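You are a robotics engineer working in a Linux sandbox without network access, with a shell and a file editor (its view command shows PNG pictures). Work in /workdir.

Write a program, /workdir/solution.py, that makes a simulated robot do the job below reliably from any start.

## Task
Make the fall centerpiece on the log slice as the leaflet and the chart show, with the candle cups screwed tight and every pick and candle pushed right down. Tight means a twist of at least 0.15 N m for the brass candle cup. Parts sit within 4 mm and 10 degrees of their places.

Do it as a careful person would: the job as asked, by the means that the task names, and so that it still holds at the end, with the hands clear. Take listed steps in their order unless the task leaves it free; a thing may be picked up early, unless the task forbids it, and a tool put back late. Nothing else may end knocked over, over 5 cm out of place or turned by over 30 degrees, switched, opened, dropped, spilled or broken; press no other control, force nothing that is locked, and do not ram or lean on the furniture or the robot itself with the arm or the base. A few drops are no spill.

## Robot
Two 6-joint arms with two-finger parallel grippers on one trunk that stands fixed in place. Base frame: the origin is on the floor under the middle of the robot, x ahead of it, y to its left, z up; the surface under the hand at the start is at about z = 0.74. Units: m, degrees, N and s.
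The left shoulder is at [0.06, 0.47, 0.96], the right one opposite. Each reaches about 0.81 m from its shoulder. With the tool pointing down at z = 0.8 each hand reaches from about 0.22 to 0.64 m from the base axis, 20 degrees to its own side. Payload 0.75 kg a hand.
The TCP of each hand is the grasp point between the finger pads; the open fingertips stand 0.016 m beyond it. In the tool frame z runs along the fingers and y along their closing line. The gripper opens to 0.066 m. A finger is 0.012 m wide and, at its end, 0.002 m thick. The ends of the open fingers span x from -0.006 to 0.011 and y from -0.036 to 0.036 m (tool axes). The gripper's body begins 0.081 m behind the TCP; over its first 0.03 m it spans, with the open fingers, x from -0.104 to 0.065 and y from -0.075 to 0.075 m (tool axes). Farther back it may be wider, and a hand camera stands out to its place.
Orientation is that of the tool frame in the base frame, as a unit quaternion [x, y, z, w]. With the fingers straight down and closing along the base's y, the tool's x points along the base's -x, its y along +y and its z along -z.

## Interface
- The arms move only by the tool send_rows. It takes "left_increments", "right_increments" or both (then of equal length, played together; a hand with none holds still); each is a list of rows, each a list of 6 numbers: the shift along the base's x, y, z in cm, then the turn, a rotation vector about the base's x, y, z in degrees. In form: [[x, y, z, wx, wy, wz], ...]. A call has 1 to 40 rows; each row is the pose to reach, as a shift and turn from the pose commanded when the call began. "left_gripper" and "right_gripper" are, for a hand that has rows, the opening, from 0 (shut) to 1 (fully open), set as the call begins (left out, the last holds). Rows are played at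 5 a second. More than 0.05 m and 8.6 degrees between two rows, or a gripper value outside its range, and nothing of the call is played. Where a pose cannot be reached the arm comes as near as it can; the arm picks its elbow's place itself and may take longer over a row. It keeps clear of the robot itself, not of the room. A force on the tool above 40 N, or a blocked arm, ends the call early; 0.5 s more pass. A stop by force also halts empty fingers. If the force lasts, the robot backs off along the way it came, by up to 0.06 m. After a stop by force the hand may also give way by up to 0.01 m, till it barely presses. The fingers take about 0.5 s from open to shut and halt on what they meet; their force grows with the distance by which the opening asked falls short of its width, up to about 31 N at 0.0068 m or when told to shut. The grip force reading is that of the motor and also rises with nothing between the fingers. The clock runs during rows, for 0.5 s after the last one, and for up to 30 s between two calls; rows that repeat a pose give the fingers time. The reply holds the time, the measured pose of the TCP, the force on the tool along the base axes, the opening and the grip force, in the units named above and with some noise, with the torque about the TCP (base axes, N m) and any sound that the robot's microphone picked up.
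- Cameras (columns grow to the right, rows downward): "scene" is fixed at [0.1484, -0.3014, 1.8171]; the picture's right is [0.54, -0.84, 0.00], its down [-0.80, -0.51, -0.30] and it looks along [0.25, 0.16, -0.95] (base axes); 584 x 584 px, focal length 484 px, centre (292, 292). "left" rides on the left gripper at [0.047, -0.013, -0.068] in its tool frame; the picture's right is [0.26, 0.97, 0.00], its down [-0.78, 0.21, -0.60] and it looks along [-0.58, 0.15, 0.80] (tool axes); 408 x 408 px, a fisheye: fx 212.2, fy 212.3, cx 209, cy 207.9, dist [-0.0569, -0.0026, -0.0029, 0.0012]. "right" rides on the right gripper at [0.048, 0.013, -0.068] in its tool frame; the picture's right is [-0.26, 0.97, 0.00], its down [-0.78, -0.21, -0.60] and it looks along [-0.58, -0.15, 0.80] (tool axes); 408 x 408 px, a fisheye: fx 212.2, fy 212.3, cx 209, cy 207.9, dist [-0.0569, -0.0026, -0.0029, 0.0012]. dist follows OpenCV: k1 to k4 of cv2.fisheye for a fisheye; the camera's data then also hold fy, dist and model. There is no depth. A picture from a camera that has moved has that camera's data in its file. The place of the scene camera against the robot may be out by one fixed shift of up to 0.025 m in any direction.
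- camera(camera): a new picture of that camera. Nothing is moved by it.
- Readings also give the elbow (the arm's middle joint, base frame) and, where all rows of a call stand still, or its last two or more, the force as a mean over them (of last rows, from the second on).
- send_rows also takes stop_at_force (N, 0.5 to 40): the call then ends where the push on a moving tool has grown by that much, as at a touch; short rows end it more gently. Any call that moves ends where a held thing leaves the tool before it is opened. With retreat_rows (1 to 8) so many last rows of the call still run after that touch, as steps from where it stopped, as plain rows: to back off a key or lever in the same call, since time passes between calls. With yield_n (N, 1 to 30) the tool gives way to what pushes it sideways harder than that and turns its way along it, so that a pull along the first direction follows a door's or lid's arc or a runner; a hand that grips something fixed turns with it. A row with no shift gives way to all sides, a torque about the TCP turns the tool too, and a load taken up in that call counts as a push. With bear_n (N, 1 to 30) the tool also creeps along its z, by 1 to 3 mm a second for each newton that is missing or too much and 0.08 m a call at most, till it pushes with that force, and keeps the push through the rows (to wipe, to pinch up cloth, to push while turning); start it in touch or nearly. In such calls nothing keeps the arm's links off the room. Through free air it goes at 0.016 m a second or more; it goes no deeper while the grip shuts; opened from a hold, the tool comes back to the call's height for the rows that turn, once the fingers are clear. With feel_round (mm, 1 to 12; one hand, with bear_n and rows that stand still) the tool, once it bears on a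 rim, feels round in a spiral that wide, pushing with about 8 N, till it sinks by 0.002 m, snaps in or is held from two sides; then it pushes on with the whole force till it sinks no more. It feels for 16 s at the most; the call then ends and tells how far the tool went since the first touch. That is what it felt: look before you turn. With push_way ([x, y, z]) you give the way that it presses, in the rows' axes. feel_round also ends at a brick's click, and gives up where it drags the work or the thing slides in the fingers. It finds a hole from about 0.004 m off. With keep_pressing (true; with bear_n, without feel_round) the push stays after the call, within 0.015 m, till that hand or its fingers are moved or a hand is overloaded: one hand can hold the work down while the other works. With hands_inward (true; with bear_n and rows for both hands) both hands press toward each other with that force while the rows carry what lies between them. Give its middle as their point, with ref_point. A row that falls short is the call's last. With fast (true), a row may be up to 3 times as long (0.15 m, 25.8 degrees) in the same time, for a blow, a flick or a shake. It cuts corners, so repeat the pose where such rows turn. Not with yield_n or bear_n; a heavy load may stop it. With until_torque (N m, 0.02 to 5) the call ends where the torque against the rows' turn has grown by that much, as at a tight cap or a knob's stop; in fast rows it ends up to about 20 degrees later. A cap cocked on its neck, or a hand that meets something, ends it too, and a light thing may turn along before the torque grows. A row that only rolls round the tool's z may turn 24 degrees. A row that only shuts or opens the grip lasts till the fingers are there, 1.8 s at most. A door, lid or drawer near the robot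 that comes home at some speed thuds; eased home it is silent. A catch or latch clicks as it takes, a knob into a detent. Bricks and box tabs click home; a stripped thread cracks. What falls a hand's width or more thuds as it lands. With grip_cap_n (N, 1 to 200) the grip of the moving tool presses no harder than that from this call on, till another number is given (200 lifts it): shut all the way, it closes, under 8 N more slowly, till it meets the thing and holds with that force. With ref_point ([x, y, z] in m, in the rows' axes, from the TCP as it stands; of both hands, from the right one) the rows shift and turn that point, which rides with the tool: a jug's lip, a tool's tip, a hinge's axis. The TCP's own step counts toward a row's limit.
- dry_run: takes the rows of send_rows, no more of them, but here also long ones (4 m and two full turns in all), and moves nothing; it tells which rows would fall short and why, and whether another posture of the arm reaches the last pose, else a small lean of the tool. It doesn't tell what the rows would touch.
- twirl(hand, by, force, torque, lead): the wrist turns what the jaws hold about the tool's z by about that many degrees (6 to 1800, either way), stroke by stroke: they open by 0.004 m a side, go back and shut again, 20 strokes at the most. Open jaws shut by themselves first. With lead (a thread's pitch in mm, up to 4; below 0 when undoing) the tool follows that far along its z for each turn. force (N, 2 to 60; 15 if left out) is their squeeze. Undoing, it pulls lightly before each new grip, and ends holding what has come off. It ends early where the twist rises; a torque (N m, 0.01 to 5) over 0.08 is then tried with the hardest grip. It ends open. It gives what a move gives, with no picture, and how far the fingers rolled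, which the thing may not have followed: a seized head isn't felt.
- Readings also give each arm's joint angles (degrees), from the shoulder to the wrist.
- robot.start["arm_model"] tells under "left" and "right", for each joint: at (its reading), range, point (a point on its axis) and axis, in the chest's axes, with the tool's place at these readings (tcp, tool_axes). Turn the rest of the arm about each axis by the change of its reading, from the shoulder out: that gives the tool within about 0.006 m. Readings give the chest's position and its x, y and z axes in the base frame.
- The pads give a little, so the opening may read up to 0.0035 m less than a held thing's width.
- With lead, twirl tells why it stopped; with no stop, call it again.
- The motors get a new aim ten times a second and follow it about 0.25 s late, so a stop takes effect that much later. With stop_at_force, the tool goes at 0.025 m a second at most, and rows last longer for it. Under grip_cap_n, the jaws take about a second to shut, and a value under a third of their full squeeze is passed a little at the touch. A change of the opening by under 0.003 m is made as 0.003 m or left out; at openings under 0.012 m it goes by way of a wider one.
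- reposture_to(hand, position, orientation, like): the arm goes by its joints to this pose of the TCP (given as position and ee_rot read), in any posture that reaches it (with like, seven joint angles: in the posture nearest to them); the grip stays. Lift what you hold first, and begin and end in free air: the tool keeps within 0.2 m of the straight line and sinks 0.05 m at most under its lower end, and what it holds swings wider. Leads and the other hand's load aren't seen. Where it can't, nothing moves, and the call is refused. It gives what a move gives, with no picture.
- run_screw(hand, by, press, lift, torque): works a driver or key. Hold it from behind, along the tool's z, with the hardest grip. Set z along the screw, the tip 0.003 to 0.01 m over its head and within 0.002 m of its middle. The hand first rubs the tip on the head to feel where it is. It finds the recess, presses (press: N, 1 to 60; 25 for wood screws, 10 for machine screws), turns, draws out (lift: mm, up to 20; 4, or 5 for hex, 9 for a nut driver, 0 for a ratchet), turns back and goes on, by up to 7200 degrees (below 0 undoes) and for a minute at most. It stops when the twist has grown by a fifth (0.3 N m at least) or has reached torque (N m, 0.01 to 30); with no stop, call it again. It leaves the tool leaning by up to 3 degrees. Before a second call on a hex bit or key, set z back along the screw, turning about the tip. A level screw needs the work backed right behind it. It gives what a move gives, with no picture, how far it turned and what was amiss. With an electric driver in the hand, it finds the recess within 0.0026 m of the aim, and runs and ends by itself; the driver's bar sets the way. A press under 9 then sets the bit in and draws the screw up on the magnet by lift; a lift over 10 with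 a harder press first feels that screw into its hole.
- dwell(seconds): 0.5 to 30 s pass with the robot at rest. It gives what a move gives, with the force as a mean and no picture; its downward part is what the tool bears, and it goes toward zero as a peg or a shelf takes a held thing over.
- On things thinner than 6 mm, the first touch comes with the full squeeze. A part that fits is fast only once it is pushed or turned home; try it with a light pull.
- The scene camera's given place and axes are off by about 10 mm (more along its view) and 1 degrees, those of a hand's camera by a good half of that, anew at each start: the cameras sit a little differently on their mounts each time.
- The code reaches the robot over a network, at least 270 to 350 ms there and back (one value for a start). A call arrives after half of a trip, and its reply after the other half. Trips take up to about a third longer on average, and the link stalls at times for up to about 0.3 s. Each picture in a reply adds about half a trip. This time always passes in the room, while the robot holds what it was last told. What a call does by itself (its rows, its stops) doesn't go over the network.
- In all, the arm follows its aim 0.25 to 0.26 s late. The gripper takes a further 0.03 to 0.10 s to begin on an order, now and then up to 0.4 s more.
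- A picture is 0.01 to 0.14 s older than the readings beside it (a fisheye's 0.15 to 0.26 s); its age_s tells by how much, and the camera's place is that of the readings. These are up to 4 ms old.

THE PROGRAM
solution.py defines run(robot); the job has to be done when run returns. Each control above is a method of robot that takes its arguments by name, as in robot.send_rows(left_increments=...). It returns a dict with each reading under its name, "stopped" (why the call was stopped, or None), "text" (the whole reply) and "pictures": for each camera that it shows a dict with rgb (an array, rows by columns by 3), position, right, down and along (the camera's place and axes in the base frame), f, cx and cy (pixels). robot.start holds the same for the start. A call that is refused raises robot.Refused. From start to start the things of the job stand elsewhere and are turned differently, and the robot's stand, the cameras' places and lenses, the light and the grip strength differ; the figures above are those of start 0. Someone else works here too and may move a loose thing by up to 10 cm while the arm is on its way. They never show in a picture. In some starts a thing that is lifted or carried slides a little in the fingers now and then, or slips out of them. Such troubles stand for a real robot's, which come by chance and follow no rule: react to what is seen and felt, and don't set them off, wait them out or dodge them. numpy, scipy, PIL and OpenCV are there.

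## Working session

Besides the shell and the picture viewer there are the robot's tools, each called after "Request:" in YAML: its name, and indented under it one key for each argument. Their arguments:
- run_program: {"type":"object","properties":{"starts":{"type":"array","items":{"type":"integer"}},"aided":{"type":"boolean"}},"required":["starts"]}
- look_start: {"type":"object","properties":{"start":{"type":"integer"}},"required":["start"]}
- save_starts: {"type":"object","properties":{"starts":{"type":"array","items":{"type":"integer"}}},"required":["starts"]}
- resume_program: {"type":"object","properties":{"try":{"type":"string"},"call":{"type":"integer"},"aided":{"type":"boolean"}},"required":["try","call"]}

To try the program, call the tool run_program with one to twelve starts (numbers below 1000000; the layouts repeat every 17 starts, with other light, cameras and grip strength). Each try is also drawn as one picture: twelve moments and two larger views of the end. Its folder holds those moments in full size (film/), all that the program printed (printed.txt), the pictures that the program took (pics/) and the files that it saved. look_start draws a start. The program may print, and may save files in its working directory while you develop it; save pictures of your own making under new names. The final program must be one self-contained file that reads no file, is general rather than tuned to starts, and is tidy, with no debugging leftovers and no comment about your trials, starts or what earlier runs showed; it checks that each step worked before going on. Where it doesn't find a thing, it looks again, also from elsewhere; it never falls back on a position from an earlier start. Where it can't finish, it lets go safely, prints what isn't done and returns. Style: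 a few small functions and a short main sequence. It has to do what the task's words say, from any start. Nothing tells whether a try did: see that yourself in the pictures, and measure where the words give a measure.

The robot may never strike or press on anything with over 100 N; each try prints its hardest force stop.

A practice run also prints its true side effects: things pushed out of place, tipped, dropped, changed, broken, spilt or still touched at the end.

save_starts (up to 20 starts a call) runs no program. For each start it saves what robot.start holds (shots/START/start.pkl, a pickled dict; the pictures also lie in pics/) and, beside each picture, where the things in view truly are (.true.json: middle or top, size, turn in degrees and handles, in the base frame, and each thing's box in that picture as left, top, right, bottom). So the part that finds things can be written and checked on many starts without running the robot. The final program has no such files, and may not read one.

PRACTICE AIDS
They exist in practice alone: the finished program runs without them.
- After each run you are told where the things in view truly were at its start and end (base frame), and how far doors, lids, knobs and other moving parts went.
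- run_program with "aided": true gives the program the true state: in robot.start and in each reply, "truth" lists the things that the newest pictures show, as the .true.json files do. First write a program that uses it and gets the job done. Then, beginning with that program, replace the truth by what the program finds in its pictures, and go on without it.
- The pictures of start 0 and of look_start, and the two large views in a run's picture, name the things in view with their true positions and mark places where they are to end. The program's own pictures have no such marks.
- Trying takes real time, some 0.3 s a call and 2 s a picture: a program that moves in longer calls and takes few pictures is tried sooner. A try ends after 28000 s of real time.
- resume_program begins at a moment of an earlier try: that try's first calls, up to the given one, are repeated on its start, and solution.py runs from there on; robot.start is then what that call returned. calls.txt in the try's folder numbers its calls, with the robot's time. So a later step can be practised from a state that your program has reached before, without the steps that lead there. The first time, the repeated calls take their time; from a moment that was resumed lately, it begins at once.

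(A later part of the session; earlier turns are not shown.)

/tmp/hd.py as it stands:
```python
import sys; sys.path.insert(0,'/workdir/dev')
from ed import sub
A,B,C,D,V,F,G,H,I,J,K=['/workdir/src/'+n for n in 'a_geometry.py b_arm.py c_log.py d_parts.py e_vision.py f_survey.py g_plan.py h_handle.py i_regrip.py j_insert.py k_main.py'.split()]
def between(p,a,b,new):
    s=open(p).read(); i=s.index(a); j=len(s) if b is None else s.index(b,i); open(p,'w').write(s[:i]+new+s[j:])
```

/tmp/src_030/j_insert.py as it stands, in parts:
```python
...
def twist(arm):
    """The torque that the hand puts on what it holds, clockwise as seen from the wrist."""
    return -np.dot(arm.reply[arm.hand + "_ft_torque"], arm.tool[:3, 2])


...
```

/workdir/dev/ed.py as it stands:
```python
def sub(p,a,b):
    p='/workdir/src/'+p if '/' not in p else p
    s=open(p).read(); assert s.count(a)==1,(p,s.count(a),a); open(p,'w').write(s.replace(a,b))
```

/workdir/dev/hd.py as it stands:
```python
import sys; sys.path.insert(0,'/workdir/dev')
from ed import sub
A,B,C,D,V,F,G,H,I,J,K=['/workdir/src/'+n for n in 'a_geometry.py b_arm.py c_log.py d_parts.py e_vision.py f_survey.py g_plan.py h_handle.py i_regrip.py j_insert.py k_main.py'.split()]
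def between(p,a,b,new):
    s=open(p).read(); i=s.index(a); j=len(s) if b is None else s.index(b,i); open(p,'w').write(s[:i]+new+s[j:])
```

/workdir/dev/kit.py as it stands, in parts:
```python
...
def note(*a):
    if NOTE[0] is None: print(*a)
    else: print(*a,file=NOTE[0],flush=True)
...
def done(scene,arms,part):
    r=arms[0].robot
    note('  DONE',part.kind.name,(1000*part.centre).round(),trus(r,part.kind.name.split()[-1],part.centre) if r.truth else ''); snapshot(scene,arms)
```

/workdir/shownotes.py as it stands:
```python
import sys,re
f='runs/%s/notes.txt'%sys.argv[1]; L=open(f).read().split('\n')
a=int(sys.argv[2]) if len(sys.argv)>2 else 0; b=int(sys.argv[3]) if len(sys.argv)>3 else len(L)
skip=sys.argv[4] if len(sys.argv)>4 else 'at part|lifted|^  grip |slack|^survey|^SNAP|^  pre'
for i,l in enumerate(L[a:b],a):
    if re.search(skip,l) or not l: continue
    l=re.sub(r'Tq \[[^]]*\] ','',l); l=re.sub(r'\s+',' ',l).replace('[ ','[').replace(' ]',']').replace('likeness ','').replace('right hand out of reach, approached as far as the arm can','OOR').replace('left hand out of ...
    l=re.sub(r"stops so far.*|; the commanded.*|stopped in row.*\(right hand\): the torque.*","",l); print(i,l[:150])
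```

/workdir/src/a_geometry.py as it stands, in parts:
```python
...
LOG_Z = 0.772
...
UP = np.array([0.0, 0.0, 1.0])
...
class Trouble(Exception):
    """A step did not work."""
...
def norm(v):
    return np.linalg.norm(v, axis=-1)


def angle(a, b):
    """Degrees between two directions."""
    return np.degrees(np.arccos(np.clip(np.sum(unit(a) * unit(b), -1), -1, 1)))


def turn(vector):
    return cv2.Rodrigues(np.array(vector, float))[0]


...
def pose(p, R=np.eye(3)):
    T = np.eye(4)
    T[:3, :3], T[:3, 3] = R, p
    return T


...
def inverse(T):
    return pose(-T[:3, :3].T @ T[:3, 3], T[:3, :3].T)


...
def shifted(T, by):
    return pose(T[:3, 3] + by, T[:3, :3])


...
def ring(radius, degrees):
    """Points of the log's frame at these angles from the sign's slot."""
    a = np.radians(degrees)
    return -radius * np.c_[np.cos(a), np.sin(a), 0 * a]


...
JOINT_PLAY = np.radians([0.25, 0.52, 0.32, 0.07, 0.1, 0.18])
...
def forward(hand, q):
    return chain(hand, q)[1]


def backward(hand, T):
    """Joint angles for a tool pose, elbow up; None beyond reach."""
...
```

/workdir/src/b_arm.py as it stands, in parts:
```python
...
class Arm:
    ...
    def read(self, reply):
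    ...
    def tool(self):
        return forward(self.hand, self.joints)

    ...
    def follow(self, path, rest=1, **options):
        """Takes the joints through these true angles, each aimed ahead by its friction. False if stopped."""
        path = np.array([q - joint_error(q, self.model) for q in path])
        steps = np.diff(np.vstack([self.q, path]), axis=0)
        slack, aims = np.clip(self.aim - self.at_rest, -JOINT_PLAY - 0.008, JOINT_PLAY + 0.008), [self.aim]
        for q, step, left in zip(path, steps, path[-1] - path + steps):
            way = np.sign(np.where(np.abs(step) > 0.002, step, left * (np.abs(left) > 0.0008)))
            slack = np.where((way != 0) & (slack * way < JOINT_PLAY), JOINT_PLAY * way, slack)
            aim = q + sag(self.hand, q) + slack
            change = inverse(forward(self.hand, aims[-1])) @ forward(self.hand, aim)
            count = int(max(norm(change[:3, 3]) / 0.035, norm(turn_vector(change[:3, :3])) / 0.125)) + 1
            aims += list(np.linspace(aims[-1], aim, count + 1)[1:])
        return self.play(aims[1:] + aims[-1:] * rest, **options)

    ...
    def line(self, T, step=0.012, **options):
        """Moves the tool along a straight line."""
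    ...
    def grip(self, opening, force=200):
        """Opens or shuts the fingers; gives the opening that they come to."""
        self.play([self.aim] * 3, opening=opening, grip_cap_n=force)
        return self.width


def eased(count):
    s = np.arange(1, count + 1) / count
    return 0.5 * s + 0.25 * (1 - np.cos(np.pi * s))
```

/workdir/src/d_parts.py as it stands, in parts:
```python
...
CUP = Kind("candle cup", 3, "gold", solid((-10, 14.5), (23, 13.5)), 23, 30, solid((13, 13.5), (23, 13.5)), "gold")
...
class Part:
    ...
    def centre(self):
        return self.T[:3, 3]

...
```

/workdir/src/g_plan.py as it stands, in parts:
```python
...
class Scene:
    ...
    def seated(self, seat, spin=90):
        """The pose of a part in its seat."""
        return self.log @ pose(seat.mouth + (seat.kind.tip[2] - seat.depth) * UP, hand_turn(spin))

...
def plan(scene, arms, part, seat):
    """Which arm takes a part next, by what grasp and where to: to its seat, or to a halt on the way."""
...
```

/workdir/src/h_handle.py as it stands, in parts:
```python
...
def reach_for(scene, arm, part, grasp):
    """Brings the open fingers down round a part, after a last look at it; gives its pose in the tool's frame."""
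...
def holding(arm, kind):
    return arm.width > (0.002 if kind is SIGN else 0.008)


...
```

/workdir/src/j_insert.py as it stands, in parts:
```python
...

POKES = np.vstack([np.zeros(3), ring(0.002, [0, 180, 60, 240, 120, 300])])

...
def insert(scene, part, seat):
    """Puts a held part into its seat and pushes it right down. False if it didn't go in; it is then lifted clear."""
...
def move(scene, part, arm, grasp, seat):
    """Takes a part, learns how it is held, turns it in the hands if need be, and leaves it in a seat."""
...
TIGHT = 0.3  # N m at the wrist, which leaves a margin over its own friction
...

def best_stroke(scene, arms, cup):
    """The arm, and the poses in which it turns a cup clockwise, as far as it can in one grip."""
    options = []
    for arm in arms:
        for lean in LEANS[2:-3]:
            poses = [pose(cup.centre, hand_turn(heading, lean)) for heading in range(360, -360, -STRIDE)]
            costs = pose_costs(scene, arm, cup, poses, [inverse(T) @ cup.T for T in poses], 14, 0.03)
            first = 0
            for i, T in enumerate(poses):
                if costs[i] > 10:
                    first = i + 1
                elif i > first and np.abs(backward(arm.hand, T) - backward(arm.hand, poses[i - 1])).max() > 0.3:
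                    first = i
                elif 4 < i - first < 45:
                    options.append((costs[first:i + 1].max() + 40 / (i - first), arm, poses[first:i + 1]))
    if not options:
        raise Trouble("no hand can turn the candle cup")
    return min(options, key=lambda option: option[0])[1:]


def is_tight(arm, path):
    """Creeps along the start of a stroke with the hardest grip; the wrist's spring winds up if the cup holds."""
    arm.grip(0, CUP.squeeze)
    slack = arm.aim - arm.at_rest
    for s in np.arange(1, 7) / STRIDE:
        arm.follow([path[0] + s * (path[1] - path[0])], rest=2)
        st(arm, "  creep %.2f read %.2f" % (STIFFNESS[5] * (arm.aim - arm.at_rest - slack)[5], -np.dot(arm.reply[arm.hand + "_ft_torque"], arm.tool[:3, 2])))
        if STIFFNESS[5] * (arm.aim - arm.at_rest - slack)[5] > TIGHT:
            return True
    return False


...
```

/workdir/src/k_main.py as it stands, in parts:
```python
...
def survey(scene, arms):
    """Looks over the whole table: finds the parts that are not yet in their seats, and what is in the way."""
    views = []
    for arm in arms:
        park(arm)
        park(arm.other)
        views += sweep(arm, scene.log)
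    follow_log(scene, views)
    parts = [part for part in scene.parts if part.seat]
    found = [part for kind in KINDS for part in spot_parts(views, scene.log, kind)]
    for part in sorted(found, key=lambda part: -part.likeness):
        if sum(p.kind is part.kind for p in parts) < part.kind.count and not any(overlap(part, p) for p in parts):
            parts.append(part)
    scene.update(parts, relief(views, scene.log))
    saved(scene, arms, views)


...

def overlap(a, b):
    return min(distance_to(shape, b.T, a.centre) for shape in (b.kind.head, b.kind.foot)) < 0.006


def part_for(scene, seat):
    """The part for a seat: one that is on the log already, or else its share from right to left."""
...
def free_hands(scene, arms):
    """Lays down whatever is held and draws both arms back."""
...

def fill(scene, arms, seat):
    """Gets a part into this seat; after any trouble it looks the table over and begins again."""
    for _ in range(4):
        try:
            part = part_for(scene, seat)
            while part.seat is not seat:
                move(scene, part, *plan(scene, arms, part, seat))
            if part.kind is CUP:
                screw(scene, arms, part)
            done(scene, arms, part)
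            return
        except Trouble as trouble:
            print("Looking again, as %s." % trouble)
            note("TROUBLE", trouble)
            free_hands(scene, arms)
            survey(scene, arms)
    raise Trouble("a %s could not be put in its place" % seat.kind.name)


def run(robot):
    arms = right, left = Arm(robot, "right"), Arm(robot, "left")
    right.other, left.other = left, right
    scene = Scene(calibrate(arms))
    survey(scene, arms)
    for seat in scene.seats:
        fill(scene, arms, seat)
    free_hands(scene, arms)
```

```bash
cd /workdir; for s in 0 9 15; do echo == $s; python3 shownotes.py 031_start$s 0 200 'at part|lifted|slack|^survey|^SNAP|^  pre|^ *\[?[-0-9]|^ +[0-9-]|^  File|^    |^  grip |^calib|Trace|kit\.|During'| sed 's/tilt [0-9.]* //; s/stopped in.*/STOP/' | cut -c1-95 | awk '/TROUBLE/{print; exit} {print}' | tail -n +6; done
```

```text
== 0
13  holes [0 1 2 7 10 11 12] [0.2 -0.3 -0.3]
14  poke [-0.2 0.4 2.1] p [411. -125.7 814.] F [0.2 -1.2 5.4] w 0.0271 28.9 
15  poke [-1.6 0.1 1.9] p [409.7 -125.8 813.9] F [-0.9 -1.3 8.5] w 0.0271 29.2 
16  poke [3. 1.1 2.] p [413.8 -124.9 814.] F [-0.3 0.3 5.9] w 0.0269 29.4 
17  poke [-0.3 -0.7 2.1] p [411. -126.3 814.] F [0.3 -0.1 5.1] w 0.0269 29.3 
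18  poke [1.1 1. -2.9] p [412.2 -124.7 809.1] F [-1.7 -3. 8.7] w 0.0269 29.6 
19  pushed [1.1 1. -2.9] p [412.2 -124.7 809.1] F [-1.7 -3. 8.7] w 0.0269 29.6 
20  there: 0.94 change [-0.2 0.1 0.]
21  screw right 45 0.00011459665254114654
22  there: 0.91 change [-1.7 0.4 0.]
24  stroke to 264 lag 0.06 p [411.8 -125.2 795.6] F [1.2 -1.8 4.] w 0.0269 18.9 
26  stroke to 528 lag 0.08 p [414. -127.5 795.2] F [-3.7 -4. 4.7] w 0.0269 16.8 
28  stroke to 792 lag 0.09 p [413.4 -126.7 794.6] F [-0.6 -3.2 3.5] w 0.0271 17.1 
30  stroke to 1056 lag 0.13 p [412.9 -126.3 794.] F [0.9 -0.1 5.8] w 0.0276 18.2 
33  stroke to 1116 lag 0.00 p [408.1 -124.8 794.9] F [0.2 0.4 -0.9] w 0.0271 15.7 
34  creep 0.08 read 0.16 p [410.4 -123.7 795.] F [0.6 -0.2 -0.8] w 0.0276 31.1 
35  creep 0.09 read 0.26 p [410.5 -123.7 795.] F [2.3 4.1 0.2] w 0.0276 31.1 
36  creep 0.12 read 0.24 p [410.3 -123.8 795.1] F [0.6 -0.4 -0.2] w 0.0276 30.6 
37  creep 0.13 read 0.30 p [410.1 -123.9 795.1] F [0.7 -1.1 -0.4] w 0.0276 30.6 
38  creep 0.14 read 0.23 p [410.1 -124. 795.] F [-1.1 -1.1 -0.8] w 0.0275 31.2 
39  creep 0.03 read 0.11 p [410.3 -123.8 794.8] F [2.6 1.7 2.4] w 0.0275 31.1 
42  stroke to 1176 lag 0.00 p [408.5 -124. 794.3] F [-0.2 -0.1 0.5] w 0.0272 17.2 
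43  creep 0.18 read 0.20 p [410.1 -123.8 795.8] F [1.3 -0.3 7.3] w 0.0275 31.0 
44  creep 0.16 read 0.26 p [410. -123.8 795.8] F [-0.1 -0.4 2.8] w 0.0275 31.2 
45  creep 0.13 read 0.26 p [410.1 -123.8 795.6] F [1.2 0.4 6.3] w 0.0275 31.3 
46  creep 0.18 read 0.28 p [410.1 -123.7 795.7] F [-1.1 -0.1 9.] w 0.0275 30.1 
47  creep 0.13 read 0.28 p [410.1 -123.7 795.6] F [-1.2 0.2 8.1] w 0.0275 31.2 
48  creep 0.15 read 0.33 p [410.1 -123.7 795.6] F [0.3 -0.5 6.6] w 0.0276 30.7 
51  stroke to 1440 lag 0.00 p [394.2 -107.8 792.3] F [0.1 0.1 0.8] w 0.0 24.2 STOP
52  creep 0.12 read 0.31 p [411.5 -127.4 792.9] F [2.9 0.2 -1.6] w 0.0269 30.6 
53  creep 0.18 read 0.47 p [411.5 -127.3 793.] F [2.6 -2.7 -6.5] w 0.0269 31.3 
54  creep 0.15 read 0.31 p [409.8 -127.5 793.2] F [1. -3.4 -7.8] w 0.0269 30.8 
55  creep 0.21 read 0.46 p [410. -127.2 793.2] F [0.5 -4.4 -6.2] w 0.0269 31.0 
56  creep 0.16 read 0.36 p [410.2 -126.9 793.1] F [-1.7 -4.7 -4.1] w 0.0269 30.8 
57  creep 0.21 read 0.37 p [410.4 -126.8 793.] F [-0.5 -5.4 -1.6] w 0.0271 31.6 
60  stroke to 1542 lag 0.00 p [418.3 -134.4 797.2] F [1. 1.1 0.3] w 0.0 24.3 STOP
61  creep 0.12 read 0.19 p [406. -115.4 795.2] F [3.1 8.5 -2.9] w 0.0269 30.9 
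62  creep 0.15 read 0.33 p [405.6 -116.5 795.3] F [4.8 10.5 -3.3] w 0.0269 31.3 
63  creep 0.15 read 0.28 p [405.2 -118.2 795.2] F [3.4 8.6 -4.6] w 0.0269 30.8 
64  creep 0.17 read 0.48 p [405. -118.5 795.2] F [2.9 7.3 -1.1] w 0.0269 30.5 
65  creep 0.15 read 0.42 p [404.7 -118.6 795.2] F [1.8 8. -2.6] w 0.0271 30.9 
66  creep 0.13 read 0.39 p [404.7 -118.6 795.4] F [-2.6 0.9 -0.1] w 0.0272 30.8 
69  stroke to 1782 lag 0.00 p [388.8 -107. 791.5] F [0.1 -0.8 -0.4] w 0.0 23.6 STOP
70  creep 0.15 read 0.26 p [409.6 -120.8 795.8] F [3. 5.6 -0.4] w 0.0269 30.9 
71  creep 0.18 read 0.33 p [409.3 -120.9 795.7] F [3.9 8.3 0.3] w 0.0269 31.3 
72  creep 0.19 read 0.44 p [409.3 -121.4 795.7] F [-1.4 2.1 0.2] w 0.0269 31.7 
73  creep 0.13 read 0.45 p [409.1 -121.4 795.8] F [-2. 1.9 0.] w 0.0269 31.5 
74  creep 0.16 read 0.45 p [408.9 -121.4 795.8] F [1.5 2.2 2.3] w 0.0271 30.5 
75  creep 0.14 read 0.43 p [408.2 -121.3 795.6] F [2.9 3.9 1.3] w 0.0271 30.1 
78  stroke to 1902 lag 0.00 p [407. -113.5 795.9] F [-0.5 0.9 0.4] w 0.0 24.2 STOP
79  creep 0.11 read 0.37 p [408.8 -128. 790.8] F [-1.4 -4.5 -5.4] w 0.0259 30.5 
80  creep 0.16 read 0.39 p [407.7 -127.7 791.8] F [-1.4 -4.8 -6.] w 0.026 31.4 
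81  creep 0.16 read 0.40 p [407.5 -125.8 791.6] F [-0.4 -4.7 -6.] w 0.026 30.8 
82  creep 0.16 read 0.36 p [408.2 -125. 791.7] F [-0.4 -1.6 -7.] w 0.026 31.1 
83  creep 0.16 read 0.36 p [408.4 -126.9 791.7] F [-3.8 -0.8 -7.5] w 0.026 31.0 
84  creep 0.16 read 0.41 p [408.5 -126.7 791.6] F [-0.3 -2.2 -5.7] w 0.026 30.8 
87  stroke to 1986 lag 0.00 p [401.7 -111. 798.5] F [0.4 0.4 0.7] w 0.0 24.3 STOP
88  creep 0.09 read 0.10 p [415.2 -133.1 792.3] F [1.5 -4.1 -6.1] w 0.0271 31.6 
89  creep 0.11 read 0.16 p [415.1 -132.9 792.4] F [1.3 -5.6 -7.2] w 0.0269 30.5 
90  creep 0.11 read 0.08 p [415.4 -132.3 792.4] F [1.3 -4. -8.3] w 0.0269 31.1 
91  creep 0.04 read -0.00 p [414.9 -131.7 792.6] F [3.5 -3.1 -10.9] w 0.0269 31.3 
92  creep 0.06 read 0.06 p [412.4 -128.5 793.] F [0.8 -1.9 -9.4] w 0.0268 30.5 
93  creep 0.06 read 0.05 p [412.3 -128.3 793.2] F [1.2 -3.3 -9.7] w 0.0268 31.1 
96  stroke to 2058 lag 0.00 p [409.8 -122. 795.7] F [0.6 1.2 3.7] w 0.0276 17.1 
97  creep 0.12 read 0.12 p [412.1 -128.6 794.3] F [2. -0.8 1.8] w 0.0272 31.3 
98  creep 0.11 read 0.11 p [412.4 -128.3 794.4] F [-1.7 -6.8 3.3] w 0.0271 30.7 
99  creep 0.09 read 0.03 p [412.5 -128.4 794.3] F [-3.6 -7.2 3.4] w 0.0269 31.4 
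100  creep 0.08 read 0.02 p [412.6 -128.2 794.4] F [-3.1 -7.5 1.1] w 0.0269 30.8 
101  creep 0.06 read 0.06 p [412.9 -128. 794.4] F [-3.4 -7.1 2.2] w 0.0269 31.5 
102  creep 0.08 read 0.14 p [412.9 -128. 794.3] F [2.5 -2.1 0.7] w 0.0269 31.1 
105  stroke to 2184 lag 0.00 p [408. -109.1 797.6] F [-0.2 0.2 1.1] w 0.0 24.3 STOP
106 TROUBLE the candle cup does not get tight
== 9
12  holes [4 5 6 9 10 11] [-0.1 -0. 1.]
13  poke [0.9 -0.1 -2.8] p [531.7 -24.1 798.1] F [-4.5 -5. 7.2] w 0.027 33.4 
14  pushed [0.9 -0.1 -2.8] p [531.7 -24.1 798.1] F [-4.5 -5. 7.2] w 0.027 33.4 
15  there: 0.92 change [1. 0.8 0.]
16  screw right 16 27.000000000224922
17  there: 0.90 change [-0.4 -0. -0.]
19  stroke to 90 lag 0.13 p [530.7 -24.8 797.2] F [-2.9 -2.9 -3.8] w 0.0278 15.2 
21  stroke to 180 lag 0.06 p [534.4 -24.6 804.5] F [-2.2 -3.4 0.9] w 0.027 16.2 
23  stroke to 270 lag 0.05 p [533.6 -24.6 804.6] F [-2.5 -2.5 0.4] w 0.027 15.8 
25  stroke to 360 lag 0.05 p [534.2 -24.6 804.6] F [-2.5 -3.4 0.2] w 0.027 16.4 
27  stroke to 450 lag 0.05 p [533. -24.5 804.1] F [-3.9 -5.2 1.7] w 0.027 15.4 
29  stroke to 540 lag 0.12 p [533.6 -24.5 802.8] F [-3.4 -5.4 0.9] w 0.027 16.3 
31  stroke to 630 lag 0.09 p [533.7 -24.6 803.] F [-5.5 -5.8 1.8] w 0.027 16.1 
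33  stroke to 720 lag 0.10 p [533.4 -24.5 802.5] F [-2.5 -3.2 -0.6] w 0.027 15.5 
35  stroke to 810 lag 0.15 p [534.1 -24.6 802.7] F [-3.4 -4.7 -0.6] w 0.027 16.8 
37  stroke to 900 lag 0.12 p [532.9 -24.6 801.6] F [-4.8 -4.8 -0.2] w 0.027 16.2 
39  stroke to 990 lag 0.09 p [534.8 -24.6 800.7] F [-2.9 -4. -0.6] w 0.027 15.9 
42  stroke to 1074 lag 0.00 p [534.8 -24.1 802.2] F [1.6 3.4 3.3] w 0.027 16.9 
43  creep 0.02 read 0.20 p [532.5 -24.5 796.] F [3.3 1.4 3.] w 0.0274 33.3 
44  creep 0.06 read 0.18 p [532.4 -24.5 796.] F [4.1 1.2 1.3] w 0.0274 33.2 
45  creep 0.11 read 0.29 p [532.5 -24.5 796.] F [3.2 0.7 -0.1] w 0.0274 33.6 
46  creep 0.09 read 0.27 p [532.4 -24.5 796.1] F [5. 2.8 0.6] w 0.0274 33.1 
47  creep 0.10 read 0.30 p [532.5 -24.4 796.] F [4.3 2. 0.7] w 0.0274 33.4 
48  creep 0.08 read 0.16 p [532.4 -24.4 795.9] F [4.6 0.5 1.1] w 0.0274 32.9 
50  stroke to 1164 lag 0.09 p [530.9 -24.4 793.6] F [-2.1 -4.7 0.2] w 0.0274 17.0 
53  stroke to 1224 lag 0.00 p [532.4 -24.3 793.9] F [-3.1 -2.6 -1.3] w 0.0278 17.5 
54  creep 0.10 read 0.15 p [532.8 -25. 795.7] F [0.8 -0.8 5.] w 0.027 32.7 
55  creep 0.16 read 0.26 p [532.6 -24.8 795.4] F [3.2 0.6 0.2] w 0.027 33.1 
56  creep 0.12 read 0.31 p [532.7 -24.8 795.4] F [3.9 0.6 2.2] w 0.027 33.3 
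57  creep 0.13 read 0.29 p [532.6 -24.6 795.4] F [2.5 -1.5 0.2] w 0.027 33.0 
58  creep 0.17 read 0.34 p [532.7 -24.6 795.3] F [3.9 0.6 1.3] w 0.027 32.7 
59  creep 0.11 read 0.29 p [532.6 -24.7 795.3] F [1.3 -0.7 1.3] w 0.027 32.8 
61  stroke to 1314 lag 0.02 p [532.7 -24.8 794.7] F [-1.9 -4.6 -0.3] w 0.0274 17.1 
64  stroke to 1374 lag 0.00 p [532.5 -21.4 794.9] F [-3.3 -0.9 -3.1] w 0.0274 16.2 
65  creep 0.09 read 0.14 p [533. -25. 795.9] F [2.3 1.2 2.1] w 0.0274 33.1 
66  creep 0.17 read 0.13 p [532.7 -24.9 795.7] F [3.2 0.7 3.1] w 0.027 32.4 
67  creep 0.15 read 0.13 p [532.7 -24.7 795.7] F [4.2 1.2 1.8] w 0.027 32.6 
68  creep 0.18 read 0.22 p [532.7 -24.4 795.7] F [2.6 0.1 0.8] w 0.027 32.9 
69  creep 0.17 read 0.27 p [532.8 -24.1 795.7] F [3.1 0. 1.3] w 0.027 33.3 
70  creep 0.20 read 0.33 p [532.8 -24.2 795.7] F [3.9 1.3 1.5] w 0.027 33.2 
72  stroke to 1464 lag 0.05 p [533.6 -24.6 794.9] F [-3.3 -4.6 -0.1] w 0.0274 17.2 
75  stroke to 1524 lag 0.00 p [532.5 -24.2 795.5] F [-2.5 -2.4 -1.8] w 0.0278 16.7 
76  creep 0.10 read 0.06 p [533. -23.5 795.4] F [3.2 0.8 3.5] w 0.0274 32.8 
77  creep 0.15 read 0.13 p [532.9 -23.2 795.5] F [4.6 2.3 1.1] w 0.027 33.6 
78  creep 0.16 read 0.14 p [532.9 -23. 795.4] F [4.7 1.7 2.2] w 0.027 33.0 
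79  creep 0.16 read 0.19 p [532.9 -23. 795.4] F [1.8 0.7 0.8] w 0.027 32.7 
80  creep 0.14 read 0.18 p [533. -22.9 795.5] F [4.4 2.3 2.7] w 0.027 33.4 
81  creep 0.11 read 0.24 p [533. -22.6 795.5] F [5.6 2.5 0.8] w 0.027 32.9 
83  stroke to 1614 lag 0.06 p [533.9 -24.6 794.7] F [-2.5 -5.6 -0.3] w 0.0274 18.1 
86  stroke to 1674 lag 0.00 p [533.2 -20.7 794.6] F [-2. -0.3 -3.7] w 0.0274 15.9 
87  creep 0.18 read 0.08 p [532.9 -25.6 794.6] F [3.1 1.3 4.5] w 0.0274 33.7 
88  creep 0.16 read 0.15 p [532.9 -25.3 794.5] F [1.6 -0.1 2.3] w 0.027 32.6 
89  creep 0.13 read 0.18 p [532.9 -25. 794.5] F [3.9 0.9 1.3] w 0.027 32.4 
90  creep 0.10 read 0.26 p [532.9 -24.8 794.5] F [6. 2.9 1.7] w 0.027 32.6 
91  creep 0.13 read 0.32 p [532.9 -24.7 794.6] F [4.4 0.2 1.5] w 0.027 33.4 
92  creep 0.20 read 0.29 p [532.8 -24.8 794.6] F [5.1 2.6 0.3] w 0.027 33.4 
94  stroke to 1764 lag 0.10 p [532.1 -24.7 793.7] F [-1. -4.3 -1.] w 0.0278 17.7 
97  stroke to 1824 lag 0.00 p [532.6 -24. 795.] F [-1.9 -0.7 -3.8] w 0.0278 16.3 
98  creep 0.04 read 0.11 p [533.1 -25.7 794.9] F [2.1 0.4 4.] w 0.0274 32.6 
99  creep 0.07 read 0.09 p [533. -25.2 794.9] F [2. -1.1 3.8] w 0.027 32.7 
100  creep 0.04 read 0.20 p [532.9 -24.8 794.9] F [3.3 1.8 1.1] w 0.027 33.1 
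101  creep 0.07 read 0.26 p [532.9 -24.7 795.] F [5.2 0.6 1.] w 0.027 32.9 
102  creep 0.14 read 0.24 p [533.1 -24.6 794.9] F [3.4 0.9 1.3] w 0.027 33.0 
103  creep 0.05 read 0.18 p [533. -24.4 794.9] F [5.4 2.5 1.5] w 0.027 32.9 
105  stroke to 1914 lag 0.04 p [533.6 -24.7 794.1] F [0.7 -2.9 0.] w 0.0274 17.5 
108  stroke to 1974 lag 0.00 p [532.9 -24. 794.1] F [-1.3 -1.5 -2.7] w 0.0278 16.2 
109  creep 0.12 read 0.14 p [532.9 -24.8 796.3] F [1.1 -0.3 2.2] w 0.0274 32.6 
110  creep 0.05 read 0.00 p [532.9 -24.3 796.] F [3.8 0.4 1.8] w 0.0274 32.9 
111  creep 0.04 read 0.11 p [533. -24. 795.9] F [3.6 0.6 1.8] w 0.027 32.8 
112  creep 0.08 read 0.25 p [533. -23.9 796.] F [3.3 0.3 2.2] w 0.027 33.4 
113  creep 0.15 read 0.20 p [533. -23.8 795.9] F [3.9 0.5 2.] w 0.027 32.3 
114  creep 0.12 read 0.13 p [532.6 -23.7 796.] F [4.6 1.6 2.3] w 0.027 33.0 
116  stroke to 2064 lag 0.18 p [533.2 -24.6 794.5] F [-2.7 -4.8 -2.1] w 0.0274 17.5 
117  creep 0.07 read 0.10 p [533.4 -23.3 795.5] F [3.9 3.4 1.5] w 0.0274 33.0 
118  creep 0.08 read 0.20 p [533.4 -23. 795.6] F [2.7 1.5 -2.] w 0.0274 33.4 
119  creep 0.08 read 0.16 p [533.4 -22.9 795.6] F [3.6 1.6 -2.2] w 0.027 32.8 
120  creep 0.10 read 0.13 p [533.5 -22.8 795.5] F [5.1 3.1 2.2] w 0.027 33.1 
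121  creep 0.16 read 0.25 p [533.5 -22.8 795.5] F [5.3 2. 1.3] w 0.027 32.7 
122  creep 0.14 read 0.22 p [533. -22.7 795.5] F [5.4 2.1 0.1] w 0.027 33.0 
124  stroke to 2154 lag 0.17 p [533.3 -24.4 794.3] F [-3.9 -5.7 0.8] w 0.0274 17.7 
125  creep 0.11 read 0.02 p [533.1 -23.1 796.1] F [3.8 2.2 2.9] w 0.0274 33.3 
126  creep 0.11 read -0.00 p [533. -23. 796.1] F [5. 4.1 0.9] w 0.027 33.4 
127  creep 0.10 read 0.06 p [533. -22.7 796.1] F [5.8 4.2 0.8] w 0.027 33.4 
128  creep 0.13 read 0.15 p [533.1 -22.6 796.1] F [5.9 3.2 0.9] w 0.027 33.1 
129  creep 0.10 read 0.20 p [532.8 -22.2 796.3] F [3.1 3.3 -2.4] w 0.027 33.0 
130  creep 0.09 read 0.15 p [533.1 -22. 796.3] F [5.7 3.6 0.7] w 0.027 33.5 
132  stroke to 2244 lag 0.13 p [543.3 -32.2 797.8] F [0.2 -4. -1.] w 0.0226 15.9 
133 TROUBLE the candle cup does not get tight
== 15
13  holes [0 3 4 6 7 8 9 10 11 12] [0. -0.2 -0.3]
14  poke [-0.1 0.3 2.2] p [478.4 -61.2 802.] F [-1.5 -1.5 6.2] w 0.0272 23.9 
15  poke [-0.3 2.1 2.7] p [478.1 -59.5 802.5] F [0.3 -1.6 5.6] w 0.0272 24.0 
16  poke [3.7 0.3 2.8] p [481.9 -61.3 802.6] F [0.2 -1.6 7.] w 0.0272 24.3 
17  poke [-0.2 -0.5 -2.1] p [478.3 -61.9 797.7] F [1.6 2.8 7.2] w 0.0272 23.8 
18  pushed [-0.2 -0.5 -2.1] p [478.3 -61.9 797.7] F [1.6 2.8 7.2] w 0.0272 23.8 
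19  there: 0.96 change [-0.7 -0.4 0.]
20  screw right 45 0.00011459665254114654
21  there: 0.93 change [-0.9 -0.1 0.]
23  stroke to 264 lag 0.02 p [478.8 -60.7 796.8] F [0.8 0.5 6.4] w 0.027 15.2 
25  stroke to 528 lag 0.06 p [480. -62.5 794.9] F [-4.6 -3. -0.2] w 0.027 16.0 
27  stroke to 792 lag 0.10 p [478.8 -60.6 796.6] F [-3.5 -5.1 6.] w 0.0274 16.1 
29  stroke to 1056 lag 0.05 p [478. -59.8 796.9] F [-1.2 -1. 4.8] w 0.0277 16.0 
32  stroke to 1116 lag 0.00 p [479.1 -60.2 797.8] F [-3.4 -2.1 0.1] w 0.027 14.9 
33  creep 0.16 read 0.15 p [477.9 -60.5 793.] F [-1.6 -2.7 -1.3] w 0.0273 24.7 
34  creep 0.19 read 0.22 p [477.9 -60.5 793.1] F [-2.4 -3.4 -1.4] w 0.0273 24.6 
35  creep 0.14 read 0.15 p [477.6 -60.7 793.] F [-1.4 -3. -9.7] w 0.0274 24.4 
36  creep 0.18 read 0.23 p [477.6 -60.8 792.9] F [2.2 0.7 -4.] w 0.0274 23.8 
37  creep 0.14 read 0.23 p [477.7 -60.8 793.] F [1.5 0.2 -0.5] w 0.0274 24.4 
38  creep 0.15 read 0.23 p [477.7 -61. 792.9] F [3.5 4. -0.2] w 0.0274 24.4 
41  stroke to 1344 lag 0.00 p [465.6 -56.9 792.7] F [-2.6 -3.9 -2.] w 0.0218 23.9 
42  creep 0.10 read 0.08 p [479.6 -60.4 793.7] F [6.5 6.5 -3.2] w 0.0272 24.3 
43  creep 0.04 read -0.00 p [479.1 -60.9 793.9] F [9. 8.6 -2.7] w 0.027 23.8 
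44  creep 0.05 read -0.04 p [477.5 -62. 794.] F [-1.2 -2.5 -10.] w 0.027 23.4 
45  creep 0.10 read 0.09 p [477.6 -62. 794.1] F [-4.1 -5.5 -10.] w 0.027 24.7 
46  creep 0.10 read 0.12 p [477.8 -61.9 794.] F [-1.2 -4.7 -6.4] w 0.0269 24.0 
47  creep 0.12 read 0.15 p [478. -61.8 794.] F [-2.2 -5.2 -5.3] w 0.0267 24.1 
50  stroke to 1410 lag 0.00 p [494.5 -77.8 796.3] F [-0.2 -3.5 1.5] w 0.0022 0.1 
51  creep 0.12 read 0.07 p [475.4 -60.3 793.] F [2.9 0.1 2.6] w 0.0273 24.1 
52  creep 0.06 read 0.10 p [475.7 -60.1 793.1] F [-0.6 -2.5 -3.6] w 0.0272 24.0 
53  creep 0.08 read 0.07 p [475.5 -60.1 793.2] F [-0.5 -1.3 -5.1] w 0.0272 23.9 
54  creep 0.10 read 0.05 p [475.3 -60.1 793.3] F [-1.4 -2.1 -4.9] w 0.0272 23.4 
55  creep 0.10 read 0.17 p [475.2 -60.2 793.3] F [-0.8 -2.6 -5.] w 0.027 24.1 
56  creep 0.13 read 0.20 p [475.1 -60.2 793.3] F [-1. -1.9 -5.] w 0.027 23.7 
59  stroke to 1470 lag 0.00 p [476.2 -59.6 793.2] F [-2.4 -2.1 -0.5] w 0.0272 23.5 
60  creep 0.19 read 0.16 p [477.3 -59.5 795.1] F [-0.5 0.6 -2.7] w 0.0274 24.1 
61  creep 0.06 read 0.07 p [477.6 -59.5 795.] F [4.3 5.1 1.3] w 0.0272 22.8 
62  creep 0.08 read 0.08 p [477.5 -59.5 795.1] F [-3.3 -1.7 -1.] w 0.027 23.5 
63  creep 0.09 read 0.09 p [477.4 -59.6 795.1] F [-5.2 -3.2 -0.3] w 0.027 23.3 
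64  creep 0.09 read 0.15 p [477.3 -59.6 795.] F [3. 5.6 1.3] w 0.0269 22.7 
65  creep 0.14 read 0.19 p [477.2 -59.7 795.] F [0.3 1.5 -1.8] w 0.0269 22.7 
68  stroke to 1554 lag 0.00 p [491.6 -80.4 793.6] F [4.6 3.7 0.8] w 0.0 5.3 STOP
69  creep 0.05 read 0.06 p [478. -58.8 794.7] F [6.6 6. 0.6] w 0.027 24.1 
70  creep 0.08 read 0.09 p [477.8 -58.9 794.8] F [0.7 0.8 -6.6] w 0.0269 24.5 
71  creep 0.08 read 0.13 p [477.6 -59. 794.8] F [4.7 4.8 -5.1] w 0.0269 23.6 
72  creep 0.12 read 0.10 p [476.7 -60.6 794.8] F [5.9 6.8 -1.9] w 0.0269 23.5 
73  creep 0.08 read 0.13 p [476.5 -60.6 794.9] F [3.6 4.5 -0.9] w 0.0269 23.9 
74  creep 0.05 read 0.22 p [476.6 -60.5 795.] F [-2.2 -1.3 -2.9] w 0.0267 23.8 
77  stroke to 1638 lag 0.00 p [492.6 -79.2 796.7] F [-4.1 -4.2 0.4] w 0.0 12.4 STOP
78  creep 0.06 read 0.02 p [476.8 -60.1 790.7] F [3. 3. 0.3] w 0.027 23.7 
79  creep 0.11 read 0.15 p [476.9 -60. 790.7] F [3.8 4. -1.] w 0.0269 24.4 
80  creep 0.05 read 0.03 p [476.1 -61.9 791.5] F [-3.8 -4.5 -11.8] w 0.0269 24.3 
81  creep 0.08 read 0.18 p [476.2 -61.9 791.5] F [-4.7 -4.4 -7.2] w 0.0269 24.2 
82  creep 0.07 read 0.17 p [476.3 -61.9 791.5] F [0.1 -1.6 -4.5] w 0.0267 23.9 
83  creep 0.09 read 0.19 p [476.6 -61.8 791.5] F [0.7 -0.8 -2.8] w 0.0267 23.9 
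86  stroke to 1728 lag 0.00 p [494. -77.4 794.6] F [3.7 1.9 1.9] w 0.0 19.1 STOP
87  creep 0.11 read 0.09 p [476.6 -57.9 794.4] F [4.5 4.6 0.9] w 0.0272 23.7 
88  creep 0.12 read 0.04 p [476.3 -58. 794.4] F [3.9 5.5 -2.8] w 0.0272 23.9 
89  creep 0.06 read 0.01 p [475.9 -58.5 794.8] F [-1.5 0.2 -9.3] w 0.027 23.5 
90  creep 0.07 read 0.18 p [475.9 -58.7 794.8] F [1.6 4.2 -3.8] w 0.027 24.1 
91  creep 0.11 read 0.25 p [475.8 -58.7 794.8] F [2.4 5.1 -3.6] w 0.0269 23.8 
92  creep 0.14 read 0.29 p [475.8 -58.6 794.9] F [-2. 0.9 -6.8] w 0.0269 24.1 
95  stroke to 1824 lag 0.00 p [491.4 -79.7 796.5] F [-2.8 -3.4 0.5] w 0.0 18.2 STOP
96  creep 0.13 read 0.11 p [475.3 -59.3 791.4] F [-1.5 -0.2 -1.8] w 0.0274 24.1 
97  creep 0.10 read 0.09 p [475.5 -59.1 791.4] F [0.3 2.3 -3.6] w 0.0273 24.3 
98  creep 0.11 read 0.05 p [475.5 -59.2 791.6] F [0.9 3.4 -2.8] w 0.0272 23.8 
99  creep 0.07 read 0.02 p [476.3 -62.3 791.8] F [-1.8 0.4 -7.3] w 0.0272 24.1 
100  creep 0.07 read -0.07 p [476.5 -62.1 791.7] F [1.5 1.1 -0.6] w 0.0272 23.6 
101  creep 0.07 read 0.02 p [476.6 -62. 791.8] F [1.6 -0.4 -3.6] w 0.027 23.7 
104  stroke to 1926 lag 0.00 p [490.4 -81.3 794.2] F [-2.9 -3.1 0.3] w 0.0 2.0 STOP
105  creep 0.08 read 0.02 p [476.5 -58.4 794.8] F [2. 2.7 4.] w 0.0272 23.5 
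106  creep 0.08 read 0.08 p [476.5 -58.3 794.7] F [1.6 2.1 -2.3] w 0.0272 24.2 
107  creep 0.09 read 0.08 p [476.7 -58.1 794.7] F [0.4 4.1 -1.1] w 0.027 23.9 
108  creep 0.16 read 0.16 p [476.8 -58.1 794.7] F [1.9 4.7 -1.] w 0.027 24.1 
109  creep 0.09 read 0.13 p [476. -59.9 795.] F [-3.7 -2.2 -7.] w 0.027 24.0 
110  creep 0.11 read 0.23 p [476.3 -59.8 794.9] F [0.8 1.6 1.5] w 0.027 24.1 
113  stroke to 2034 lag 0.00 p [491.7 -80.3 795.2] F [-4.7 -3.4 1.1] w 0.0 18.9 STOP
114  creep 0.10 read 0.02 p [476.6 -57.4 795.3] F [2.5 4. 3.2] w 0.0273 24.3 
115  creep 0.05 read 0.09 p [476.8 -57.2 795.3] F [0.6 3.5 -2.] w 0.0272 23.4 
116  creep 0.10 read 0.04 p [476.8 -57.2 795.3] F [2.8 5.9 0.3] w 0.0272 24.1 
117  creep 0.09 read 0.09 p [476.5 -57.3 795.4] F [0.9 4.3 -5.6] w 0.027 24.1 
118  creep 0.12 read 0.19 p [476.1 -58.3 795.2] F [-1.3 1.7 -4.2] w 0.027 23.8 
119  creep 0.15 read 0.22 p [476.2 -58.2 795.2] F [-2.8 -0.3 -2.3] w 0.027 23.9 
122  stroke to 2094 lag 0.00 p [475.4 -58.1 795.4] F [-3.1 -3.1 -1.1] w 0.0272 24.0 
123  creep 0.12 read 0.18 p [477.3 -58.3 793.9] F [2.4 4. -2.9] w 0.0274 24.0 
124  creep 0.09 read 0.07 p [476.8 -58.9 794.1] F [3. 4.6 -4.4] w 0.0273 24.2 
125  creep 0.08 read 0.11 p [476.9 -59.1 794.1] F [2.6 5. -4.2] w 0.0273 24.3 
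126  creep 0.10 read 0.10 p [476.8 -59.2 794.2] F [-4. -1.8 -1.2] w 0.0272 23.8 
127  creep 0.09 read 0.02 p [476.8 -59.1 794.1] F [-1. 2.1 0.2] w 0.0272 24.4 
128  creep 0.10 read 0.17 p [476.9 -59.1 794.1] F [1.8 5.1 1.7] w 0.027 23.5 
131  stroke to 2298 lag 0.00 p [468.6 -54.8 799.8] F [-3.9 -3.3 -0.2] w 0.0 7.9 STOP
132 TROUBLE the candle cup does not get tight
```

```bash
cd /workdir; cat > /tmp/t16.py <<'E'
import sys; sys.path.insert(0,'/workdir/dev')
from kit import *
def told(r,h): return pose(r[h+'_position'],Rotation.from_quat(r[h+'_ee_rot']).as_matrix())
run,h,a,b=sys.argv[1],sys.argv[2],int(sys.argv[3]),int(sys.argv[4])
st_,lg=pickle.load(open('runs/%s/log.pkl'%run,'rb'))
def base(r): q=backward(h,told(r,h)); return forward(h,q+sag(h,q))
C=base(st_); q0=None
for i,(n,k,r) in enumerate(lg[:b]):
    rows=k.get(h+'_increments')
    if not rows: continue
    C=base(r) if r['stopped'] else pose(C[:3,3]+np.array(rows[-1][:3])/100,turn(np.radians(rows[-1][3:]))@C[:3,:3])
    if i<a: continue
    q=backward(h,told(r,h)); A=backward(h,C)-sag(h,q)
    if q0 is None: q0=q
    print(i,len(rows),'q',np.degrees(q-q0).round(2),'aim',np.degrees(A-q0).round(2),r[h+'_force'],r[h+'_gripper_width'])
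E
grep -n "until_torque" runs/031_start13/calls.txt | head -2 | cut -c1-60; python3 - <<'E'
import pickle
st,lg=pickle.load(open('/workdir/runs/031_start13/log.pkl','rb'))
print([i for i,c in enumerate(lg) if 'until_torque' in c[1]])
E
python3 /tmp/t16.py 031_start13 right 221 236 | sed 's/  */ /g'
```

```text
[220, 221, 226, 227, 232, 233, 238, 239, 244, 255]
221 5 q [0. 0. 0. 0. 0. 0.] aim [-0.12 0.18 -0.02 0.31 -0.14 0. ] [-2.1, -1.6, 2.4] 0.0273
222 3 q [-0.03 0. 0.02 0.17 -0.08 -0.12] aim [-0.12 0.18 -0.02 0.31 -0.14 0. ] [-0.3, 0.3, 0.0] 0.0424
223 40 q [ 0.21 -0.25 0.59 0.38 0.43 -239.84] aim [ 0.38 -0.94 0.6 0.37 0.16 -240.36] [0.9, -0.2, -0.8] 0.0424
224 6 q [ 0.23 -0.31 0.63 0.19 0.35 -263.64] aim [ 0.38 -0.95 0.6 0.38 0.17 -264.36] [-0.3, 0.1, -1.1] 0.0424
225 3 q [ 0.17 -0.25 0.53 0.37 0.19 -264.26] aim [ 0.38 -0.95 0.6 0.37 0.17 -264.36] [1.0, 0.2, 0.0] 0.0275
226 40 q [ -0.14 0.11 -0.12 -0.17 -0.05 -24.34] aim [ 0.34 0.26 0. 0.17 -0.24 -24. ] [-1.1, -3.0, 5.1] 0.0275
227 5 q [-0.11 0.14 -0.13 -0.28 0.27 0.02] aim [ 0.34 0.27 0.01 0.17 -0.25 0. ] [-1.9, -3.7, 2.3] 0.0275
228 3 q [ 0.13 0.12 0.03 -0.12 -0.2 0.18] aim [ 0.34 0.27 0.01 0.17 -0.25 0. ] [-0.8, -1.5, 0.5] 0.0424
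229 40 q [ 0.18 -0.18 0.6 0.59 0.22 -239.74] aim [ 0.35 -0.86 0.62 0.53 0.05 -240.36] [-0.4, -0.5, -0.7] 0.0424
230 6 q [ 0.23 -0.2 0.55 0.48 0.33 -264.25] aim [ 0.35 -0.86 0.62 0.53 0.06 -264.36] [-0.1, -0.4, -0.6] 0.0424
231 3 q [ 0.2 -0.21 0.55 0.36 0.39 -263.98] aim [ 0.35 -0.86 0.62 0.53 0.06 -264.36] [0.1, -0.5, -0.7] 0.0275
232 40 q [ -0.28 0.17 -0.03 -0.02 -0.4 -24.3 ] aim [ -0.12 0.35 0.03 0.17 -0.58 -24. ] [-1.8, -1.9, 4.4] 0.0275
233 5 q [-0.29 0.19 -0.07 0.01 0.13 -0.2 ] aim [-0.12 0.36 0.03 0.17 -0.6 0. ] [-3.5, -2.5, 5.7] 0.0275
234 3 q [-0.31 0.12 0.05 0.19 0.03 -0.15] aim [-0.12 0.36 0.03 0.17 -0.59 0. ] [-0.5, 0.7, -0.2] 0.0416
235 40 q [ 0.21 0.02 0.56 0.32 -0.06 -240.16] aim [ 0.38 -0.77 0.65 0.31 -0.06 -240.36] [1.8, 0.9, -0.1] 0.0416
```

```bash
cd /workdir; cat > /tmp/e3.py <<'E'
exec(open('/workdir/dev/hd.py').read())
sub(B,'''        """Takes the joints through these true angles, each aimed ahead by its friction. False if stopped."""''','''        """Takes the joints from the first of these true angles through the rest, each aimed ahead by its
        friction. False if the arm was stopped."""''')
sub(B,'''        steps = np.diff(np.vstack([self.q, path]), axis=0)
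''','')
sub(B,'''        for q, step, left in zip(path, steps, path[-1] - path + steps):
            way = np.sign(np.where(np.abs(step) > 0.002, step, left * (np.abs(left) > 0.0008)))''','''        for q, step, left in zip(path[1:], np.diff(path, axis=0), path[-1] - path):
            way = np.sign(np.where(np.abs(step) > 0.002, step, left * (np.abs(left) > 0.6 * JOINT_PLAY)))''')
sub(B,'s = np.arange(1, count + 1) / count','s = np.linspace(0, 1, count + 1)')
sub(J,'POKES = np.vstack([np.zeros(3), ring(0.002, [0, 180, 60, 240, 120, 300])])','''POKES = np.vstack([np.zeros(3), ring(0.0014, [0, 120, 240]), ring(0.0022, [60, 180, 300]), ring(0.003, [0, 120, 240])])''')
between(J,'TIGHT =','def best_stroke','''TIGHT = 0.16  # N m as the wrist reads it at rest, after a higher peak at which the fingers slip
STRIDE = 6  # degrees a row


''')
between(J,'def is_tight(',None,'''def twist(arm):
    """The torque that the hand puts on what it holds, clockwise as seen from the wrist."""
    return -np.dot(arm.reply[arm.hand + "_ft_torque"], arm.tool[:3, 2])


def is_tight(arm, path):
    """Creeps along the start of a stroke, and tells whether the cup holds against it."""
    creep, twists = path[0] + np.outer(np.arange(8) / 4, path[1] - path[0]), []
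    for step in zip(creep, creep[1:]):
        arm.follow(step)
        twists.append(twist(arm))
    st(arm, "  creep %s" % np.round(twists, 2))
    return np.mean(twists[2:]) > TIGHT


def screw(scene, arms, cup):
    """Turns a cup down its stud stroke by stroke, with the hardest grip, till it is tight.
    If it only spins, it is not on the thread, and counts as loose again."""
    arm, poses = best_stroke(scene, arms, cup)
    stroke = [inverse(cup.T) @ T for T in poses]
    note("  screw", arm.hand, len(poses), angle(poses[0][:3, 2], -UP))
    reach_for(scene, arm, cup, poses[0])
    turned = stops = 0
    while turned < 6 * 360:
        sunk = np.minimum(turned + STRIDE * np.arange(len(stroke)), 1050) / 300000
        path = np.array([backward(arm.hand, shifted(cup.T @ T, -UP * down)) for T, down in zip(stroke, sunk)])
        arm.grip(0)
        st(arm, "  grip")
        if not holding(arm, CUP):
            raise Trouble("the candle cup is not in the fingers")
        if stops and is_tight(arm, path) or stops > 2:
            cup.T = shifted(cup.T, UP * (LOG_Z + CUP.tip[2] - cup.centre[2]))
            break
        free = arm.follow(path, until_torque=0.12) and twist(arm) < TIGHT
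        row = max(1, norm(path - arm.joints).argmin())
        turned, stops = turned + STRIDE * row, 0 if free else 1 + stops * (row < 10)
        st(arm, "  stroke to %d twist %.2f" % (turned, twist(arm)))
        arm.grip(0.042)
        arm.follow(path[row::-1], rest=2)
    else:
        cup.seat = None
    arm.grip(0.042)
    arm.line(shifted(arm.tool, 0.04 * UP), step=0.006)
''')
sub(K,'''            parts.append(part)
    scene.update''','''            part.seat = seat_of(scene, part)
            parts.append(part)
    scene.update''')
sub(K,'''def overlap(a, b):''','''def seat_of(scene, part):
    """The seat that a part is found to sit in, if any."""
    for seat in scene.seats:
        if seat.kind is part.kind and part.tilt < 10 and norm(part.centre - scene.seated(seat)[:3, 3]) < 0.004:
            return seat
    return None


def overlap(a, b):''')
between(K,'def fill(','def run(','''def fill(scene, arms, seat):
    """Gets a part into this seat; after any trouble it looks the table over and begins again."""
    for _ in range(6):
        try:
            part = part_for(scene, seat)
            if part.seat is not seat:
                move(scene, part, *plan(scene, arms, part, seat))
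            if part.seat is seat and part.kind is CUP:
                screw(scene, arms, part)
            if part.seat is seat:
                done(scene, arms, part)
                return
        except Trouble as trouble:
            print("Looking again, as %s." % trouble)
            note("TROUBLE", trouble)
            free_hands(scene, arms)
            survey(scene, arms)
    raise Trouble("a %s could not be put in its place" % seat.kind.name)


''')
E
python3 /tmp/e3.py; grep -n "follow(" src/*.py
cat > shownotes.py <<'E'
import sys,re
f='runs/%s/notes.txt'%sys.argv[1]; L=open(f).read().split('\n')
a=int(sys.argv[2]) if len(sys.argv)>2 else 0; b=int(sys.argv[3]) if len(sys.argv)>3 else len(L)
skip=sys.argv[4] if len(sys.argv)>4 else r'at part|lifted|^  grip |slack|^survey|^SNAP|^  pre|^calib|^ *\[?[-0-9]|^  File|^    |Traceback|During|stroke to|  holes|gripped|there: likeness 0.[789]|^  log'
for i,l in enumerate(L[a:b],a):
    if re.search(skip,l) or not l: continue
    l=re.sub(r'Tq \[[^]]*\] ','',l); l=re.sub(r'\s+',' ',l).replace('[ ','[').replace(' ]',']').replace('likeness ','').replace('hand out of reach, approached as far as the arm can','OOR')
    l=re.sub(r"stops so far.*|; the commanded.*|stopped in row.*: the torque.*","",l)
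    if re.match(' (poke|pushed|creep)',l): l=re.sub(r' p \[[^]]*\]| w 0.*','',l)
    print(i,l[:150])
E
python3 shownotes.py 031_start0 3 13 'xx' | cut -c1-130; ls runs/031_start*/snap* | tr '\n' ' '
```

```text
src/b_arm.py:109:    def follow(self, path, rest=1, **options):
src/b_arm.py:130:        return self.follow([start + s * (q - start) for s in eased(int(10 * need) + 2)], **options)
src/b_arm.py:140:        return self.follow(path, **options)
src/j_insert.py:124:        arm.follow(step)
src/j_insert.py:148:        free = arm.follow(path, until_torque=0.12) and twist(arm) < TIGHT
src/j_insert.py:153:        arm.follow(path[row::-1], rest=2)
3 survey pum:98(402,-418,787)t0 pum:97(327,170,788)t0 hyd:97(400,-346,796)t0 hyd:96(398,171,797)t0 pum:95(289,-498,779)t0 can:93(4
4 SNAP 161 t=358 cpu=18
5 plan candle cup right [1.7 inf]
6  there: 0.92 change [1.4 0.8 0.]
7  at part p [243. -328.2 762.7] tilt 7.1 F [0.9 0.8 0.2] w 0.047 0.0 
8  gripped p [243.1 -328.4 762.6] tilt 7.1 F [0. -1.3 5.9] w 0.0276 31.5 
9  lifted p [242.6 -328.6 802.2] tilt 7.4 F [0.1 -0.3 -2.3] w 0.0275 30.8 
10  pre [-0.8 -0.4 -0.4] [-0.123 -0.007 0.992]
11  slack 1.8 mm
12  hold: 0.86 centre [0.2 1.3 9.] tip [-3. 1.7 31.8] axis [-0.141 0.02 0.99]
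runs/031_start0/snap0161.pkl runs/031_start0/snap0461.pkl runs/031_start13/snap0160.pkl runs/031_start13/snap0335.pkl runs/031_start15/snap0161.pkl runs/031_start15/snap0480.pkl runs/031_start15/snap0586.pkl runs/031_start9/snap0163.pkl runs/031_start9/snap0464.pkl 
```

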